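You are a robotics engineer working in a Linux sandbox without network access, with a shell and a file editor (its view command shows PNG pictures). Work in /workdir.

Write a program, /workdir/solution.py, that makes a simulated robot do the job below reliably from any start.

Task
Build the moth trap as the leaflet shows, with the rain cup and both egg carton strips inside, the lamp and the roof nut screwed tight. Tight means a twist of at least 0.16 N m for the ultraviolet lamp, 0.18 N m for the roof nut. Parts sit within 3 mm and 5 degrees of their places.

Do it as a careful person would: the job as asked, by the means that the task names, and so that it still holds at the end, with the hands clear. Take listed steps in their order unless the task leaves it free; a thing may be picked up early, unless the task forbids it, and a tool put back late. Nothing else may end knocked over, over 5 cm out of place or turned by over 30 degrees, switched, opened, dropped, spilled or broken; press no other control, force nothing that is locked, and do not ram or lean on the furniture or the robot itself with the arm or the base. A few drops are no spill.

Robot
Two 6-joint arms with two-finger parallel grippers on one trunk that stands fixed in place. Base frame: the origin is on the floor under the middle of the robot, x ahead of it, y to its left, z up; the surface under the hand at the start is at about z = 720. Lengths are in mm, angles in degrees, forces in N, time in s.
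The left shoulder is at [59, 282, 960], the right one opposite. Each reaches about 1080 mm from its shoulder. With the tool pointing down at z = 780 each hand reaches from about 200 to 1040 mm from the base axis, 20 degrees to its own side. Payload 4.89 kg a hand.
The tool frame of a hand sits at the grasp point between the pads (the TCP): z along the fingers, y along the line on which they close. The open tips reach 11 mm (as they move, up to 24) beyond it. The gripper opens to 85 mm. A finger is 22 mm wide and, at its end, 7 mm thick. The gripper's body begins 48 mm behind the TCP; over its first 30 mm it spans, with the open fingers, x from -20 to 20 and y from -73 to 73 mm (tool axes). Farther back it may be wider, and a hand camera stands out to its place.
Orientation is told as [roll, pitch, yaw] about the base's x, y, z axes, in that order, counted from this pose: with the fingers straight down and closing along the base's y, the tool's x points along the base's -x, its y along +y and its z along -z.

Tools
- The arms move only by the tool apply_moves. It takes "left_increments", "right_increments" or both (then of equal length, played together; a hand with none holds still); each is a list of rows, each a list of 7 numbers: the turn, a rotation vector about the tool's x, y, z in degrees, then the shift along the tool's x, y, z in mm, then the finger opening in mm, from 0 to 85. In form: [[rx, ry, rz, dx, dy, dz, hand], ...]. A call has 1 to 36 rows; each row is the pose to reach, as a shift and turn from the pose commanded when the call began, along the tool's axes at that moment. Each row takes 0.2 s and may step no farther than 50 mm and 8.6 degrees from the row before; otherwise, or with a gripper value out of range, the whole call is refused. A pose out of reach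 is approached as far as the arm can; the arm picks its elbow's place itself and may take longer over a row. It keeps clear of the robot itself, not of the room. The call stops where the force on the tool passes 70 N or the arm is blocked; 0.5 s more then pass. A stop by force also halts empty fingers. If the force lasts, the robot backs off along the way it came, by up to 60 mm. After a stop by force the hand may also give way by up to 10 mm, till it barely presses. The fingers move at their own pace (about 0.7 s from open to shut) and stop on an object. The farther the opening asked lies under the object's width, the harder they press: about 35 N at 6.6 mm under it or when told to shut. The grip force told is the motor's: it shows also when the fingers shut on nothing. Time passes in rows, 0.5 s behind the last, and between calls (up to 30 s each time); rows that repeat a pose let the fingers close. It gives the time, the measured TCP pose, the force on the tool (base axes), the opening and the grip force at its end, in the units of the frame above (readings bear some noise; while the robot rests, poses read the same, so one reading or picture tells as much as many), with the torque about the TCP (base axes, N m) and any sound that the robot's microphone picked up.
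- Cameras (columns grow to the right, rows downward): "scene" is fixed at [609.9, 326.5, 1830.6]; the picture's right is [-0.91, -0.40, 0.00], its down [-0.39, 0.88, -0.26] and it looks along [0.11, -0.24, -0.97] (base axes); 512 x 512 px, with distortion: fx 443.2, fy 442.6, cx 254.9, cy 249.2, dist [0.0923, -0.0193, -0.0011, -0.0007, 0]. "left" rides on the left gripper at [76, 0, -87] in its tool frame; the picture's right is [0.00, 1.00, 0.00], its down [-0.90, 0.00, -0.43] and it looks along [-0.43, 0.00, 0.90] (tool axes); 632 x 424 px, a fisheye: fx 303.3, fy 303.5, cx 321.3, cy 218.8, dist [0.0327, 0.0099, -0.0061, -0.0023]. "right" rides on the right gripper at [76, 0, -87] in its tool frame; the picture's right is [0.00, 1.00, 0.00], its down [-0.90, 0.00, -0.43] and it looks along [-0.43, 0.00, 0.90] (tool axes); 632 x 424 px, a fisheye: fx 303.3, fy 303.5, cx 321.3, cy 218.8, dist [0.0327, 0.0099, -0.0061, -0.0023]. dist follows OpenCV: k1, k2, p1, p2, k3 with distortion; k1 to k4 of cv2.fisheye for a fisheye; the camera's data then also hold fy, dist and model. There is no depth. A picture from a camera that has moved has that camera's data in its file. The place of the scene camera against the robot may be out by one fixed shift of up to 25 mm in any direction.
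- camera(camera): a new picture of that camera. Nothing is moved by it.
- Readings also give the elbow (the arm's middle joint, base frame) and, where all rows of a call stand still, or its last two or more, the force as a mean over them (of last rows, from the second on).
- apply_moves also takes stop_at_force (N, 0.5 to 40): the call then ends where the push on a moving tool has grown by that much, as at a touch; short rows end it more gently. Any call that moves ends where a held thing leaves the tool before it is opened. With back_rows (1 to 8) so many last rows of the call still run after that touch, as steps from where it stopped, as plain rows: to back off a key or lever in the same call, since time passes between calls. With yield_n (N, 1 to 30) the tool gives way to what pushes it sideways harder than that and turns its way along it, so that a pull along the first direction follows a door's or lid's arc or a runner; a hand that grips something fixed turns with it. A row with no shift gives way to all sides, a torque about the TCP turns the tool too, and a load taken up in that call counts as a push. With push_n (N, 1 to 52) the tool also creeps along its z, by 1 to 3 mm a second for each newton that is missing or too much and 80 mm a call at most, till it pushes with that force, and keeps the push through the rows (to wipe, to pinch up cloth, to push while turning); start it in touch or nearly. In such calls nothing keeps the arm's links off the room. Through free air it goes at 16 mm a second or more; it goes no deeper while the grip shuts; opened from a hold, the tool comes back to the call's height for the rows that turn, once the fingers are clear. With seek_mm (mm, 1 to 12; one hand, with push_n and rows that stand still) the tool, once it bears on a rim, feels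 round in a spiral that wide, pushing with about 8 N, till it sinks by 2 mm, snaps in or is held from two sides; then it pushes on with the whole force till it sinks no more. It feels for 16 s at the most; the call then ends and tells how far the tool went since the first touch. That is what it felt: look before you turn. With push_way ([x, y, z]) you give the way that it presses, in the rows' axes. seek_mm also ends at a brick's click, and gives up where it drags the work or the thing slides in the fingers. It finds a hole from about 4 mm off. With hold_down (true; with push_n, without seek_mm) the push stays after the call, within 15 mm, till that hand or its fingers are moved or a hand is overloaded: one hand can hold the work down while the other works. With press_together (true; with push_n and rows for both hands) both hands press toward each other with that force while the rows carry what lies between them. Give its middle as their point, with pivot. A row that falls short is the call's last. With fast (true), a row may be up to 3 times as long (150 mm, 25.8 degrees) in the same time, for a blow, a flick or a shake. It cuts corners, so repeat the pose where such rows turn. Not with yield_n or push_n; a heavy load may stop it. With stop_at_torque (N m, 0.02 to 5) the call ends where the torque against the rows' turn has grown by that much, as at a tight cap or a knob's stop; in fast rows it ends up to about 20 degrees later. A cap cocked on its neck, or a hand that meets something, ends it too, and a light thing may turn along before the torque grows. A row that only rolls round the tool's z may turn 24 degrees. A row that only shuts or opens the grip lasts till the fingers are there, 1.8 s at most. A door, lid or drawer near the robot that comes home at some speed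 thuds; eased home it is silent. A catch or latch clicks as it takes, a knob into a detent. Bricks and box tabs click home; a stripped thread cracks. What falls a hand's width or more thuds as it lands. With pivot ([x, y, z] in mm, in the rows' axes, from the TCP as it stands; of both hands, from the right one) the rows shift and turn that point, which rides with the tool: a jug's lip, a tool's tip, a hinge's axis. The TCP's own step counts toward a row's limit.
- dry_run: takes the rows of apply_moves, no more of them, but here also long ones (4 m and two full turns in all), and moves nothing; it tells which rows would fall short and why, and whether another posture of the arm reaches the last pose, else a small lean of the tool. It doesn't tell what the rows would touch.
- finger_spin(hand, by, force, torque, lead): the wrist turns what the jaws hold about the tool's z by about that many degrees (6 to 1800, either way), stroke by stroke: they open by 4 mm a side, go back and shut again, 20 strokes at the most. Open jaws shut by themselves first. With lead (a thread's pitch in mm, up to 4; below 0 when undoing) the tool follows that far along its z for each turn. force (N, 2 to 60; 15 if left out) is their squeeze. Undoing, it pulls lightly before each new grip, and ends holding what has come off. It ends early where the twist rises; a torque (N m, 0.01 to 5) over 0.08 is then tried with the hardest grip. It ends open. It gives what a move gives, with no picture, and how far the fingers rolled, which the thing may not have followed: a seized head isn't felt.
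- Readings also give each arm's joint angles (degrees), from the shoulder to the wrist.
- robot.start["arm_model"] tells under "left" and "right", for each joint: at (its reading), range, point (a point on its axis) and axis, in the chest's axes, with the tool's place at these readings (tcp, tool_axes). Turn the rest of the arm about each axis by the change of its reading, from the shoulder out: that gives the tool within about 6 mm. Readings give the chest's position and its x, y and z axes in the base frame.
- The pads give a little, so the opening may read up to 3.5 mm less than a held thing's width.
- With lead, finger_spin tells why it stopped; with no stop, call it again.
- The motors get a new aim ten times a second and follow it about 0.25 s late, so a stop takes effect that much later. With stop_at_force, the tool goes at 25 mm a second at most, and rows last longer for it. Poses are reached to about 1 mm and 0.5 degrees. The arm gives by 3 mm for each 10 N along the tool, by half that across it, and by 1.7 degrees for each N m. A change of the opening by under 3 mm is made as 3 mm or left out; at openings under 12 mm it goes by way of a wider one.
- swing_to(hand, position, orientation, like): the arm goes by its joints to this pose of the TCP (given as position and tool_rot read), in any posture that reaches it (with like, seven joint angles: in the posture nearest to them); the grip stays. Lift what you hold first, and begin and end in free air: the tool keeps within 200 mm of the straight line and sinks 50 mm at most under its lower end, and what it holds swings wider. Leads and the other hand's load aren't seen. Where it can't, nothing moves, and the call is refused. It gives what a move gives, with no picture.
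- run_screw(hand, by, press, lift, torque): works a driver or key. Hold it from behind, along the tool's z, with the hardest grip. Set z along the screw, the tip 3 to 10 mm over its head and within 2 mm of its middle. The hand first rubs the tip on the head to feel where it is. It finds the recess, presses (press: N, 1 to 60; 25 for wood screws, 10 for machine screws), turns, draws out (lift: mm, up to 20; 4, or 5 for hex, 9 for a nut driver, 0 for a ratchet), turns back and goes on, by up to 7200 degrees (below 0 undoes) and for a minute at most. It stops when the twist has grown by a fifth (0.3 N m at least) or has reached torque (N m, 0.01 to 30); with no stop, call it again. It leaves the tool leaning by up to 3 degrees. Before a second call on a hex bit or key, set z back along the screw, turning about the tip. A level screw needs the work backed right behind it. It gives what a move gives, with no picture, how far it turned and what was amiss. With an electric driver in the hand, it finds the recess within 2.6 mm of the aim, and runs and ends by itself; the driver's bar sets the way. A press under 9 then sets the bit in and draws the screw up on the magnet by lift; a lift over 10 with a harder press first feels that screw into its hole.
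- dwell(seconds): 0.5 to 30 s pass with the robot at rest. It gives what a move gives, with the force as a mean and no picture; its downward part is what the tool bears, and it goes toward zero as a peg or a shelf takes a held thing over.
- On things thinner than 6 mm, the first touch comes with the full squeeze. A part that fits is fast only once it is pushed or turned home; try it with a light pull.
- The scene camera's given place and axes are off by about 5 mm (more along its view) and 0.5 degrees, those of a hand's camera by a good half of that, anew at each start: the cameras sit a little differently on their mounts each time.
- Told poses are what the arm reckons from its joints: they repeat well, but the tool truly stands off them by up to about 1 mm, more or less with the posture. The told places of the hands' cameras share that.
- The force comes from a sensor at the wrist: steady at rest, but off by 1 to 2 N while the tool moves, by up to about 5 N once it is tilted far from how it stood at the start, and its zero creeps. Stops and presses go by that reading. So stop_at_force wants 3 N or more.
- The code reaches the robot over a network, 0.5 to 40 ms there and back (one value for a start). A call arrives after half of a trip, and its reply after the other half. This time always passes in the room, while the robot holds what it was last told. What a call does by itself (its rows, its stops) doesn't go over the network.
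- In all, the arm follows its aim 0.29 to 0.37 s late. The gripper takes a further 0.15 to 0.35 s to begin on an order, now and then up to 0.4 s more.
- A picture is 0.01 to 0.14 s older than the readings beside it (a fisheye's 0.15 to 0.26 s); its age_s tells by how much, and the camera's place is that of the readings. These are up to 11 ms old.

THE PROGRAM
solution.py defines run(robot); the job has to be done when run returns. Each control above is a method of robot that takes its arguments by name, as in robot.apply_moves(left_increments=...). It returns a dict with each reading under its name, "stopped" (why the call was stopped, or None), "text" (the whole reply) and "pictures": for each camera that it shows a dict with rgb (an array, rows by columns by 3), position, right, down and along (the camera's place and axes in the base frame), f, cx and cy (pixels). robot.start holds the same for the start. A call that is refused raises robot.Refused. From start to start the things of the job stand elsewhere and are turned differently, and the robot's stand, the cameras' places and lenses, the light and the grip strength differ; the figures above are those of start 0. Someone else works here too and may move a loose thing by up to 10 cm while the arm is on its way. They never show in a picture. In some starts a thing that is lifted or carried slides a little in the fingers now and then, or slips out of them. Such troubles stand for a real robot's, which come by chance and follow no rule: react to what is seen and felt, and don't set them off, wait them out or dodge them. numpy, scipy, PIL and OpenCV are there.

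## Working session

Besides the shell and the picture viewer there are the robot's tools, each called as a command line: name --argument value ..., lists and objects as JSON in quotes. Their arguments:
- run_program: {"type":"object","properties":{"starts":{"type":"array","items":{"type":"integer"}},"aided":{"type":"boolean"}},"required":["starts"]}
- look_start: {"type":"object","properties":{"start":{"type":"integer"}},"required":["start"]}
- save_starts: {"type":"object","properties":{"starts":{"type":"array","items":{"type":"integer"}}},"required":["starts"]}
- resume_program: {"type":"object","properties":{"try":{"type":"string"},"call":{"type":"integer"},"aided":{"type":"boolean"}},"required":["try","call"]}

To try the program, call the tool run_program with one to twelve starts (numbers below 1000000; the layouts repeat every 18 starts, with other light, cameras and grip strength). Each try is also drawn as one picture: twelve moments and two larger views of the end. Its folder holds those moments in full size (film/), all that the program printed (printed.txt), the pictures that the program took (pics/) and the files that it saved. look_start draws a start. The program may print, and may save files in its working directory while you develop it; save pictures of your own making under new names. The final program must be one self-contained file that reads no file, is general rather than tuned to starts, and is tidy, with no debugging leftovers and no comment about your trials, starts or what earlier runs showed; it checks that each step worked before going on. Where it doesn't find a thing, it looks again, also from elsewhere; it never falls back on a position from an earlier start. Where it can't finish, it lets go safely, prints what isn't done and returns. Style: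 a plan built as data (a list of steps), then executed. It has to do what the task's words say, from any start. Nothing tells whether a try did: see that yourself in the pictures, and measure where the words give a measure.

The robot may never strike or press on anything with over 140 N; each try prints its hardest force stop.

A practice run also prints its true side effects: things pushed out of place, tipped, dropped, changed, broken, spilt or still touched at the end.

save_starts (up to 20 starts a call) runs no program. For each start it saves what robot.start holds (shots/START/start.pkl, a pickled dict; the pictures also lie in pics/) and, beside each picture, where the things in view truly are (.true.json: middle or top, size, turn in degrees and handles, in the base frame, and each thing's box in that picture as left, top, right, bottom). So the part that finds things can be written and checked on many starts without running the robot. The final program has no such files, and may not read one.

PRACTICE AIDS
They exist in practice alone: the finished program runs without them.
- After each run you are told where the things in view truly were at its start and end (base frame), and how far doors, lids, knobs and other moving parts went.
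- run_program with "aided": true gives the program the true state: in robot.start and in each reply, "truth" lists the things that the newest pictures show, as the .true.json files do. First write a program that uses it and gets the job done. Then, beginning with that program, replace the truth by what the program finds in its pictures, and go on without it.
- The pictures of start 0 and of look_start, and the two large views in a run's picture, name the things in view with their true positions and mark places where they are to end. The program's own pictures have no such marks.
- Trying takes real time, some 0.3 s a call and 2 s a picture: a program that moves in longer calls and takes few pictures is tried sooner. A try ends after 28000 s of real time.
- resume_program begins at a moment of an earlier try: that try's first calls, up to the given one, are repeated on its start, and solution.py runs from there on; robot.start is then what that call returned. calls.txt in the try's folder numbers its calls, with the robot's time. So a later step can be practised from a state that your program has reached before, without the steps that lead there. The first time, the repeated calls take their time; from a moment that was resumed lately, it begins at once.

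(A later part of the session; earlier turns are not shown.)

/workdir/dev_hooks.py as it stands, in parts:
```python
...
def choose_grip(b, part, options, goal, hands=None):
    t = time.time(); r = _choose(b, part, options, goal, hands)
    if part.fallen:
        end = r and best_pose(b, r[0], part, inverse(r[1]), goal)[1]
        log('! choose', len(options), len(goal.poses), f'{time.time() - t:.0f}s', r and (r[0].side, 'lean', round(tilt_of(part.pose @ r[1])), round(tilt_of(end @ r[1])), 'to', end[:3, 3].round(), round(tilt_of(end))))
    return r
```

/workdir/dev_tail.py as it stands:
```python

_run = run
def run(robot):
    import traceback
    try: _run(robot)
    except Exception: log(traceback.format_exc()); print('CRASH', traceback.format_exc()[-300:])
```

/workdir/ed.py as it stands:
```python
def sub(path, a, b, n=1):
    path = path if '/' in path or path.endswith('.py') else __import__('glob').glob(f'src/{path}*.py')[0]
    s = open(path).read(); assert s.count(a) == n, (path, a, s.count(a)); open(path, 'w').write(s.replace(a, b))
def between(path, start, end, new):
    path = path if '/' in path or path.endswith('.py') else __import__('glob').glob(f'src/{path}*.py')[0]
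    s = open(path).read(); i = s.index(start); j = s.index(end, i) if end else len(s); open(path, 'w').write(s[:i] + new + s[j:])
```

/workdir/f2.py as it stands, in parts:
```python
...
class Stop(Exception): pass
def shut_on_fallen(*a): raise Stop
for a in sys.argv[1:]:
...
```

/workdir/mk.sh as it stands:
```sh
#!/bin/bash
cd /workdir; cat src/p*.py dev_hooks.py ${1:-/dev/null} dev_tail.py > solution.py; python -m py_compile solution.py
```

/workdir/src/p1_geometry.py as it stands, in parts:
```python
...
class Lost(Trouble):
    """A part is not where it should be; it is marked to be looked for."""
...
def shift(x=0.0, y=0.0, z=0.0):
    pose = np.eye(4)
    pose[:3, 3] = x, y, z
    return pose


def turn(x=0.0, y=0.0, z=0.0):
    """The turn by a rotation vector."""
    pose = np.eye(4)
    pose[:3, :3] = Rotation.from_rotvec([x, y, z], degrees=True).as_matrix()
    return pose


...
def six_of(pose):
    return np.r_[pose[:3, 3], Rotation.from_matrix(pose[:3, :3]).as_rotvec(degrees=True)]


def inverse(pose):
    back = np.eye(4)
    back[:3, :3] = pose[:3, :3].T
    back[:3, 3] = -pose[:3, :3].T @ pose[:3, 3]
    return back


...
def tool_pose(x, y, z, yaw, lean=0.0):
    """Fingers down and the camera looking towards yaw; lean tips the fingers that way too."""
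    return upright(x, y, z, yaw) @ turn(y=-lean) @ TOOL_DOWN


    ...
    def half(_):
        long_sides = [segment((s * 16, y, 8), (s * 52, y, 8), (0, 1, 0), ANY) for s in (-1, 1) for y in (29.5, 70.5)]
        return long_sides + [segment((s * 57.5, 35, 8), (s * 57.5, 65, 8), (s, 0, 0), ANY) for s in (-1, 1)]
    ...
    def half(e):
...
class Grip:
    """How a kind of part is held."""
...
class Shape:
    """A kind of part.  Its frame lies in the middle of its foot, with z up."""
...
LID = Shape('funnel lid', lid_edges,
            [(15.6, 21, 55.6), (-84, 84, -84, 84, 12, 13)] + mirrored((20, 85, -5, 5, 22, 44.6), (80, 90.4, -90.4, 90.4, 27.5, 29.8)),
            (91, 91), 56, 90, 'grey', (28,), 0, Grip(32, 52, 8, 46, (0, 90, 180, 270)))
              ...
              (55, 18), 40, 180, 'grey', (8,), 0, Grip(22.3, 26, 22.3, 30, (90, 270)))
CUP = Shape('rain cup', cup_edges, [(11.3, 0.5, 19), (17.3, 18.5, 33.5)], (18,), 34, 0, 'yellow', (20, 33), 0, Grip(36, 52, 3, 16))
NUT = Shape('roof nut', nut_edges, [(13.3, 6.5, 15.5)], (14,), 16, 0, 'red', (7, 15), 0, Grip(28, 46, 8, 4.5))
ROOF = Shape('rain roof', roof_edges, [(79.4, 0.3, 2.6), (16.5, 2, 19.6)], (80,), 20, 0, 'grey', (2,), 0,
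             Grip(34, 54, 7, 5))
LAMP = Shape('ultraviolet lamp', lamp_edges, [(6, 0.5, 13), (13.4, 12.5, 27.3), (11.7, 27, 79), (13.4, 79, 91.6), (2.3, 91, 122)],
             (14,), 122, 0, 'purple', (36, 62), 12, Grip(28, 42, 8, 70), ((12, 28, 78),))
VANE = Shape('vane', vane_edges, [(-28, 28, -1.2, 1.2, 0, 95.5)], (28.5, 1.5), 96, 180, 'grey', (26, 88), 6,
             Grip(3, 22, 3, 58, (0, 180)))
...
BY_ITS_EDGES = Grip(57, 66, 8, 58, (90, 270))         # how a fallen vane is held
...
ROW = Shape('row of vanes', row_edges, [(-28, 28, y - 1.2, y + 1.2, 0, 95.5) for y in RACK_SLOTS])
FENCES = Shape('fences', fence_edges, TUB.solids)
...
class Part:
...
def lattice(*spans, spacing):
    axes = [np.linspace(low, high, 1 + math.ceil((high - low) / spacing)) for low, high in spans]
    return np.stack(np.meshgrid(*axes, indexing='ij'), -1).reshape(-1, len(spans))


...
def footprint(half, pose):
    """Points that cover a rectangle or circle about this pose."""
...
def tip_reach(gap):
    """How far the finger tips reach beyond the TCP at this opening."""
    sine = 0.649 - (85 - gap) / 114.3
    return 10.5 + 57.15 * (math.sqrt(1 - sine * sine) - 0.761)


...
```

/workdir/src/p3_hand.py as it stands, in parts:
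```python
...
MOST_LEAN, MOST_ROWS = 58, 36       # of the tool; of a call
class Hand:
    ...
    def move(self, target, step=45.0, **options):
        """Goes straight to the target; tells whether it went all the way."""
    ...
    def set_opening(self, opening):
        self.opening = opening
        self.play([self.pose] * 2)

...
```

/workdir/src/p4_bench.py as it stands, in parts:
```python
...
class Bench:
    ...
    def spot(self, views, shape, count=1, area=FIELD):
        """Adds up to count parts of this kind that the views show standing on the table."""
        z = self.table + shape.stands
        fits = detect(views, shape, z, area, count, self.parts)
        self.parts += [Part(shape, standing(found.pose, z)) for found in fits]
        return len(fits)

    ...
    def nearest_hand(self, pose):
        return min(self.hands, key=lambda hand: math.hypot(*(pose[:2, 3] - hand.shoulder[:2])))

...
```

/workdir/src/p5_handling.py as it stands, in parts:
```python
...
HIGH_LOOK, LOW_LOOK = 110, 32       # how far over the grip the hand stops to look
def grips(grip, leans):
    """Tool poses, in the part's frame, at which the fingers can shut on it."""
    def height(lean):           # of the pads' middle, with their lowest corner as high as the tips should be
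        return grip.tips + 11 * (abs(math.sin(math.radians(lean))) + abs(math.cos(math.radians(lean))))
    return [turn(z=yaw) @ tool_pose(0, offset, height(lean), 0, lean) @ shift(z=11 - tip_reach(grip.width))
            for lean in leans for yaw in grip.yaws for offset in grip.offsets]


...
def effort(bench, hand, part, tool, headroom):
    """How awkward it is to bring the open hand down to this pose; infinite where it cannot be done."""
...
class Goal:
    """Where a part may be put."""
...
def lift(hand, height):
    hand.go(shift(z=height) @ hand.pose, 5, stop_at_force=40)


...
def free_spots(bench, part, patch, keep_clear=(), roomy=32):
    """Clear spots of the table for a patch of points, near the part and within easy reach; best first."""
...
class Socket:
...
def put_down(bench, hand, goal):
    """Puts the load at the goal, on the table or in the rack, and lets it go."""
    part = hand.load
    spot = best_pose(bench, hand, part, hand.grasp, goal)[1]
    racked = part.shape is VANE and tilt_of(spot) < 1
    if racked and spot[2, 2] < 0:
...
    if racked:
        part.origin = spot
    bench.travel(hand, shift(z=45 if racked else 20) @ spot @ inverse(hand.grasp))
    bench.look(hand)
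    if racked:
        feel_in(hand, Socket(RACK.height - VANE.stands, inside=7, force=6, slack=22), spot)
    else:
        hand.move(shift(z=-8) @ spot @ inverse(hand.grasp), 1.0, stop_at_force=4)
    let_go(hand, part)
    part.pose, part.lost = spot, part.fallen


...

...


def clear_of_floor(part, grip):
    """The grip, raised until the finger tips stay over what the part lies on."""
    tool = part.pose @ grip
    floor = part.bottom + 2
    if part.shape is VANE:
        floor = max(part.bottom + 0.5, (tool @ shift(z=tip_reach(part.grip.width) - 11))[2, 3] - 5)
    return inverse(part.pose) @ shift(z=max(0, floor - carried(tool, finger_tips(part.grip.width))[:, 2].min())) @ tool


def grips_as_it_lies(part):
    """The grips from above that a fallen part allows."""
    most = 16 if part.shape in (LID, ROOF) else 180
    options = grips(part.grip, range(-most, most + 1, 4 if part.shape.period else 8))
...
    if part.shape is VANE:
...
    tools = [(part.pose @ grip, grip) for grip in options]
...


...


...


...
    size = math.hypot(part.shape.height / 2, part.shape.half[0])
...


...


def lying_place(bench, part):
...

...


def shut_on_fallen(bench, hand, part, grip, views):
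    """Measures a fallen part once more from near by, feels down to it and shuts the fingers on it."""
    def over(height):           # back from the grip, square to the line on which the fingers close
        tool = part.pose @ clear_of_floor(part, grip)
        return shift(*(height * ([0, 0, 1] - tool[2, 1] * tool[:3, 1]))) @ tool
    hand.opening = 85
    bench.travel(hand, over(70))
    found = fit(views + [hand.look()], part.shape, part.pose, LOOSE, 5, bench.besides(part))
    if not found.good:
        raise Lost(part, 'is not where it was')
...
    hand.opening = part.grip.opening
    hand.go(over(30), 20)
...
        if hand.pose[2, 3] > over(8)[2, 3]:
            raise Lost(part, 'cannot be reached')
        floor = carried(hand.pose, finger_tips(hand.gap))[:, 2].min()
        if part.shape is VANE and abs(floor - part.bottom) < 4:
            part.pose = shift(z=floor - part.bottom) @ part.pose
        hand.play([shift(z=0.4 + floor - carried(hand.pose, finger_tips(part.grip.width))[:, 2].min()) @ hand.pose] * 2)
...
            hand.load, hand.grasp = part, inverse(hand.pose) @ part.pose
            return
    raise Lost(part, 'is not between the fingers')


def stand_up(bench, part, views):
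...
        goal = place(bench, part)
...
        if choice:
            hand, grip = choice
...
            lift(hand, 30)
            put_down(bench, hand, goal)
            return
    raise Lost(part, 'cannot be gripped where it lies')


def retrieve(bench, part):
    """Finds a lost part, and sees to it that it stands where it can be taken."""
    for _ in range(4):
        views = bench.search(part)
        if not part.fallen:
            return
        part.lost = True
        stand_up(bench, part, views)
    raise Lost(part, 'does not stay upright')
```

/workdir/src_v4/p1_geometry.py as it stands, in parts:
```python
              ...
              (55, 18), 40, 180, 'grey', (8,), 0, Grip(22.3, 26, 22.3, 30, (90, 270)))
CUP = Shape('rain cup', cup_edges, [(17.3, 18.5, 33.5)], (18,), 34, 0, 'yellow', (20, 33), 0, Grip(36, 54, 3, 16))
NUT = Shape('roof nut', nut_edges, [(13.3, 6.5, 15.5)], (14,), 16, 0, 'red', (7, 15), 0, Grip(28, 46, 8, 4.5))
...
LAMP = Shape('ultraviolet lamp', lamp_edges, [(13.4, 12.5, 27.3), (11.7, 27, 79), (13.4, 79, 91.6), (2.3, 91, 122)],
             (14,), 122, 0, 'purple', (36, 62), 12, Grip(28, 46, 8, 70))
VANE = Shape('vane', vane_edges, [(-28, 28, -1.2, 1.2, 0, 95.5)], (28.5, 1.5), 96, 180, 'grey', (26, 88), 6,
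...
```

```bash
cd /workdir && python - <<'EOF'
from ed import *
between('p5', 'def grips_as_it_lies', 'def lying_place', '''def grips_as_it_lies(part):
    """The grips from above that a fallen part allows."""
    most = 16 if part.shape in (LID, ROOF) else 180
    options = grips(part.grip, range(-most, most + 1, 4 if part.shape.period else 8))
    aslant = [grip for grip in options if abs(grip[2, 2]) < 0.8]
    options += [shift(z=-lower) @ grip for grip in aslant for lower in {VANE: (22,), LAMP: (30, 62)}.get(part.shape, ())]
    if part.shape is VANE:
        options += [END_FOR_END @ grip for grip in options]
    tools = [(part.pose @ grip, grip) for grip in options]
    return [grip for tool, grip in tools if -tool[2, 2] > math.cos(math.radians(MOST_LEAN)) and abs(tool[2, 1]) < 0.53]


def grips_anyhow(part):
    """Grips round the middle of a small part, whichever way it lies."""
    return [inverse(part.pose) @ tool_pose(*part.middle, yaw, lean) @ turn(x=side) @ shift(z=8 - tip_reach(part.grip.width))
            for yaw, lean, side in lattice((0, 345), (-15, 30), (-30, 30), spacing=15) if part.shape in (CUP, NUT)]


def set_on_table(bench, part, spot, attitude):
    """The pose in which the part, in this attitude, touches the table with its middle over the spot."""
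    pose = spot @ attitude @ shift(z=-part.shape.height / 2)
    return shift(z=bench.table - Part(part.shape, pose).bottom) @ pose


def open_spots(bench, part):
    size = math.hypot(part.shape.height / 2, part.shape.half[0])
    spots = free_spots(bench, part, footprint((size,), np.eye(4)), roomy=70)
    return [spot @ turn(z=yaw) for spot in spots for yaw in range(0, 360, 30)]


def open_place(bench, part):
    """Poses on the open table in which the part lies as it does now."""
    return Goal([set_on_table(bench, part, spot, shift(*-part.pose[:3, 3]) @ part.pose) for spot in open_spots(bench, part)[:36]])


''')
between('p5', 'def lying_place', 'def shut_on_fallen', '''def lying_place(bench, part):
    """Poses on the open table in which the part lies so that it can be stood up."""
    turning = grips(replace(part.grip, yaws=(90, 270)), (-54, -36, 36, 54))

    def awkwardness(pose):
        laid = Part(part.shape, pose, fallen=True)
        efforts = [effort(bench, bench.nearest_hand(pose), laid, pose @ clear_of_floor(laid, grip), HIGH_LOOK) for grip in turning]
        return np.minimum(sorted(efforts)[:2], 200).sum()
    poses = [set_on_table(bench, part, spot, turn(x=tilt)) for spot in open_spots(bench, part) for tilt in (-90, 90)]
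    return Goal(sorted(poses, key=awkwardness)[:40])


''')
between('p5', 'def alike', 'def retrieve', '''def stand_up(bench, part, views):
    """Stands a fallen part up; where that cannot be done in one move, takes it to where it can."""
    part.pose = settled(bench, part)
    proper = grips_as_it_lies(part)
    for place, options in ((resting_place, proper), (lying_place, proper), (open_place, proper), (open_place, grips_anyhow(part))):
        goal = place(bench, part)
        goal.poses += [pose @ END_FOR_END for pose in goal.poses if part.shape is VANE]
        raised = [clear_of_floor(part, grip) for grip in options]
        choice = choose_grip(bench, part, raised, goal)
        if choice:
            hand, grip = choice
            shut_on_fallen(bench, hand, part, next(plain for plain, high in zip(options, raised) if high is grip), views)
            lift(hand, 30)
            put_down(bench, hand, goal)
            return
    raise Lost(part, 'cannot be gripped where it lies')


''')
sub('p5', '''    before, part.pose = part.pose, found.pose
    part.pose = min((settled(bench, part) @ way for way in alike(part.shape)), key=lambda pose: np.abs(pose - before)[:3, :3].sum())
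''', '''    spin = six_of(inverse(part.pose) @ found.pose)[5] * (not part.shape.period)
    part.pose = found.pose @ turn(z=-spin)
    settle(bench, part)
''')
between('p5', 'def settled', 'def clear_of_floor', '''def settle(bench, part):
    """Makes the pose of a fallen part level, and sets it on the table, where it nearly is so."""
    normal, middle = part.pose[:3, 1] * np.sign(part.pose[2, 1]), part.middle
    if part.shape is VANE and normal[2] > math.cos(math.radians(3)):
        part.pose = shift(*middle) @ turn(*np.degrees(np.cross(normal, [0, 0, 1]))) @ shift(*-middle) @ part.pose
    if part.bottom < bench.table + 3:
        part.pose = shift(z=bench.table - part.bottom) @ part.pose


''')
sub('p5', '''    part.pose = settled(bench, part)
    proper''', '''    if not part.shape.period:       # round: its x axis is put level
        part.pose = part.pose @ turn(z=math.degrees(math.atan2(-part.pose[2, 0], part.pose[2, 1])))
    settle(bench, part)
    proper''')
sub('p5', '''        flip = shift(z=VANE.height) @ turn(x=180)
        spot, hand.grasp = spot @ flip, hand.grasp @ flip
''', '''        spot, hand.grasp = spot @ END_FOR_END, hand.grasp @ END_FOR_END
''')
sub('p5', '''    hand.set_opening(max(0, part.grip.width - part.grip.squeeze))
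    if hand.grip_force < 8:
        raise Lost(part, 'is not between the fingers')
    hand.load, hand.grasp = part, inverse(hand.pose) @ part.pose
''', '''    for width in (part.grip.width, 0.6 * part.grip.width):
        hand.set_opening(max(0, width - part.grip.squeeze))
        if hand.grip_force > 8:
            hand.load, hand.grasp = part, inverse(hand.pose) @ part.pose
            return
    raise Lost(part, 'is not between the fingers')
''')
sub('p5', "    hand.move(over(10), 3, stop_at_force=5) and hand.move(over(-3 * (part.shape is VANE)), 0.7, stop_at_force=4)\n    if hand.stopped:\n",
 "    if not (hand.move(over(10), 3, stop_at_force=5) and hand.move(over(-3 * (part.shape is VANE)), 0.7, stop_at_force=4)):\n")
sub('p1', "ROW = Shape(", "END_FOR_END = shift(z=VANE.height) @ turn(x=180)       # a vane is the same either way up\nROW = Shape(")
sub('p1', "Grip(36, 54, 3, 16)", "Grip(36, 52, 3, 16)")
sub('p1', "Grip(28, 46, 8, 70)", "Grip(28, 42, 8, 70)")
EOF
./mk.sh body_drop.py; python f2.py 027_start15:46 027_start17:46 027_start15:120 027_start17:139 2>&1 | grep -v " fit "
```

```text
027_start15:46
! locate rain cup True fallen [818.5 136.1 747.8] tilt 158 2s
! choose 362 120 0s None
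! choose 362 40 0s None
! choose 362 36 2s ('left', 'lean', 21, 21, 'to', array([894., 611., 757.]), 22)
  -> 
027_start17:46
! locate rain cup True fallen [806.9 -31.9 744.7] tilt 59 3s
! choose 142 120 0s None
! choose 142 40 0s None
! choose 142 36 0s None
! choose 480 36 1s ('left', 'lean', 33, 33, 'to', array([632.,  40., 729.]), 59)
  -> 
027_start15:120
! locate ultraviolet lamp True fallen [713.5 263.1 734.4] tilt 91 4s
! choose 398 120 1s None
! choose 398 40 1s ('left', 'lean', 1, 2, 'to', array([677., -37., 733.]), 90)
  -> 
027_start17:139
! locate vane True fallen [776.7 231.5 739.2] tilt 111 2s
! choose 204 4 0s ('left', 'lean', 21, 48, 'to', array([745., 323., 822.]), 0)
  -> 
```

```bash
cd /workdir && ls && wc -l src/*.py && cat mk.sh && cat body_drop.py && cat dev_hooks.py dev_tail.py
```

```text
__pycache__
best_lens.pkl
body.py
body_drop.py
dev.py
dev_hooks.py
dev_tail.py
ed.py
f1.py
f2.py
lg.sh
lib0.py
lib1.py
m2.py
m3.py
m4.py
m5.py
meas.py
mk.sh
mont.py
pics
runs
sf.py
sh.py
shots
sm.sh
solution.py
src
src_v4
start0
sx.py
t1.py
t2.py
t3.py
tune.py
v
vis.py
x1.py
x2.py
z1.py
z10.py
z2.py
z3.py
z4.py
z5.py
z6.py
z7.py
z8.py
z9.py
  432 src/p1_geometry.py
  403 src/p2_vision.py
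  121 src/p3_hand.py
  244 src/p4_bench.py
  345 src/p5_handling.py
  196 src/p6_job.py
   73 src/p7_plan.py
 1814 total
#!/bin/bash
cd /workdir; cat src/p*.py dev_hooks.py ${1:-/dev/null} dev_tail.py > solution.py; python -m py_compile solution.py

def drop_one(b, part, rng, height, share, target):
    hand = take(b, part, grips(part.grip, (0, -8, 8, -16, 16, -24, 24) if not part.shape.stands else (0,)), Goal([part.pose]))
    if not hand: raise Trouble('no grip')
    lift(hand, 30)
    hand.rise(max(height - 30, b.clear_level(hand, np.linspace(hand.pose[:3, 3], np.r_[target, 0], 20)) - hand.pose[2, 3]) * (1 if share else rng.uniform(.2, 1)), 25)
    end = hand.pose.copy(); end[:2, 3] += max(share, 0.0) * (np.array(target) - end[:2, 3])
    if not share: end[2, 3] += 60
    poses = hand.path(hand.drawn_in(end), 25); poses += [poses[-1]] * 2
    rows = [[*map(float, s[3:]), *map(float, s[:3]), float(hand.opening)] for s in (six_of(inverse(hand.pose) @ p) for p in poses)]
    for r in rows[max(0, len(rows) - 6):]: r[6] = min(85., hand.gap + 14)
    hand.load = None; hand.opening = rows[-1][6]
    hand.call('apply_moves', **{hand.side + '_increments': rows})
    part.pose = hand.pose @ hand.grasp; part.lost = True
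    hand.rise(40)
    return hand

def run(robot):
    b = Bench(robot); b.survey(); rng = np.random.default_rng(int(robot.start['left_position'][0] * 10))
    tub = b.loose(TUB)[0]
    todo = [b.loose(CUP)[0], b.loose(STRIP)[0], b.loose(LAMP)[0]] + b.loose(VANE)[:1] * 2
    for part in todo:
        try:
            share = rng.choice([0, .3, .6, 1.], p=[.2, .3, .25, .25])
            if part.shape is VANE and share == 1: share = .45
            height = {VANE: 230, LAMP: 130, NUT: 230}.get(part.shape, 95)
            hand = drop_one(b, part, rng, height, share, tub.pose[:2, 3] + rng.uniform(-60, 60, 2))
            log('! DROP', part.shape.name, share); save(b, 'drop')
        except Trouble as e:
            log('! trouble', e)
        ok = carry_out(b, 'retrieve', lambda b: [retrieve(b, p) for p in b.parts if p.lost])
        log('! RESULT', part.shape.name, ok)
        if not ok:
            for h in b.hands: h.load = None; h.set_opening(85); h.rise(60)
            b.parts = [p for p in b.parts if not p.lost]
ATTEMPTS = 2


# ================================================================ development only
import pickle, time, os, sys
np.set_printoptions(precision=2, suppress=True, linewidth=200)
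LOG = open('log.txt', 'w'); CALLS = [0]
def log(*a):
    LOG.write(' '.join(str(x) for x in a) + '\n'); LOG.flush()
_call = Hand.call
def _logged(self, control, **kw):
    CALLS[0] += 1
    short = {k: (f'{len(v)}r {np.round(v[-1], 1).tolist()}' if k.endswith('increments') else v) for k, v in kw.items()}
    try: return _call(self, control, **kw)
    finally: _report(self, control, short, self.last)
_read = Hand.read
def _rd(self, reply):
    self.last = reply; _read(self, reply)
Hand.read = _rd
def _report(self, control, short, r):
    std = ('time_s', 'left_', 'right_', 'chest')
    extra = [l for l in r['text'].split('\n') if l and not l.startswith(std) and 'joints allow' not in l]
    log(f'#{CALLS[0]} t{r["time_s"]:.0f} {control[:6]} {short} -> p{self.pose[:3,3]} rot{np.array(r[self.side+"_tool_rot"])} F{self.force} T{self.torque} gap{self.gap} gf{r[self.side+"_finger_force"]}', '; '.join(extra))
Hand.call = _logged
_vinit = View.__init__
def _view(self, picture, lens, tool, gap):
    _vinit(self, picture, lens, tool, gap); self.picture = picture
View.__init__ = _view
def _looked(self):
    CALLS[0] += 1
    r = self.robot.camera(camera=self.side); self.truth = r.get('truth')
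    v = View(r['pictures'][self.side], self.lens, self.pose, self.gap); v.name = f'{CALLS[0]:03d}{self.side[0]}'
    pickle.dump(dict(truth=self.truth, picture=v.picture, tool=self.pose, gap=self.gap, side=self.side, error=self.lens.error, mount=self.lens.mount, table_colour=self.lens.table_colour), open(v.name + '.pkl', 'wb'))
    log(f'#{CALLS[0]} look {v.name}')
    return v
Hand.look = _looked

_fit = fit
def fit(views, shape, guess, freedom=STANDING, span=8, others=()):
    f = _fit(views, shape, guess, freedom, span, others)
    who = sys._getframe(1).f_code.co_name
    if who not in ('<genexpr>', '<listcomp>', 'look', 'detect', 'detect_fallen'):
        log(f'     fit {who[:6]}{len(views)} {shape.name.split()[-1]} s{f.support:.2f}/{f.count} at {f.pose[:3,3].round(1)} yaw {yaw_of(f.pose):.1f} d{six_of(inverse(guess) @ f.pose).round(1)}')
        FITS.append((views[-1].name, shape.name, f.pose)); pickle.dump(FITS, open('fits.pkl', 'wb'))
    return f
_slide = Hand.note_slide
def _slid(self, drop):
    log('! slid', round(drop, 1)); _slide(self, drop)
Hand.note_slide = _slid
_lower = lower
def lower(hand, home, force):
    r = _lower(hand, home, force); log('   left', force, six_of(inverse(home) @ hand.load.pose).round(1), 'F', hand.force, 'T', hand.torque, bool(hand.stopped)); return r
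def tell(hand, *names):
    log('! truth', [(t['name'].split()[-1], t['centre'], t['yaw'], t['tilt']) for t in hand.truth or [] if any(t['name'].endswith(n) for n in names)])
FITS = []; BENCH = []
_binit = Bench.__init__
def _bi(self, robot):
    _binit(self, robot); BENCH.append(self)
Bench.__init__ = _bi
SHAPES = {s.name: s for s in (TUB, LID, STRIP, CUP, NUT, ROOF, LAMP, VANE, RACK)}
def save(b, name):
    st = dict(calls=CALLS[0], table=b.table, room=b.table_room, parts=[(p.shape.name, p.pose, p.fitted, p.lost, p.fallen, p.origin) for p in b.parts],
              hands=[(h.lens.error, h.lens.table_colour, h.lens.mount if h.lens.mounts else None, h.opening, b.parts.index(h.load) if h.load else None, (h.grasp, h.grasp_seen)) for h in b.hands])
    pickle.dump(st, open(f'state_{CALLS[0]}.pkl', 'wb')); log('=====', name, 'state', CALLS[0])
def restore(b, path):
    st = pickle.load(open(path, 'rb')); b.table, b.table_room = st['table'], st['room']; CALLS[0] = st['calls']
    b.parts = [Part(SHAPES[n], *r) for n, *r in st['parts']]
    for h, (e, c, m, o, l, g) in zip(b.hands, st['hands']):
        h.lens.error, h.lens.table_colour, h.lens.mounts, h.opening, h.load, (h.grasp, h.grasp_seen) = e, c, [m] * 20, o, None if l is None else b.parts[l], g
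_print = print
def print(*a):
    _print(*a); log('!', *a); save(BENCH[0], 'trouble')

_install = install
def install(b, seat):
    _install(b, seat); save(b, seat.shape.name)

_locate = Bench.locate
def _loc(self, views, part, x, y):
    t = time.time(); save(self, 'locate'); r = _locate(self, views, part, x, y)
    log('! locate', part.shape.name, r, 'fallen' * part.fallen, part.middle.round(1), 'tilt', round(math.degrees(math.acos(min(1, part.pose[2, 2])))), f'{time.time() - t:.0f}s')
    tell(self.nearest_hand(shift(x, y)), part.shape.name)
    if r: FITS.append((views[-1].name, part.shape.name, part.pose)); pickle.dump(FITS, open('fits.pkl', 'wb'))
    return r
Bench.locate = _loc
_choose = choose_grip
def choose_grip(b, part, options, goal, hands=None):
    t = time.time(); r = _choose(b, part, options, goal, hands)
    if part.fallen:
        end = r and best_pose(b, r[0], part, inverse(r[1]), goal)[1]
        log('! choose', len(options), len(goal.poses), f'{time.time() - t:.0f}s', r and (r[0].side, 'lean', round(tilt_of(part.pose @ r[1])), round(tilt_of(end @ r[1])), 'to', end[:3, 3].round(), round(tilt_of(end))))
    return r

_run = run
def run(robot):
    import traceback
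    try: _run(robot)
    except Exception: log(traceback.format_exc()); print('CRASH', traceback.format_exc()[-300:])
```

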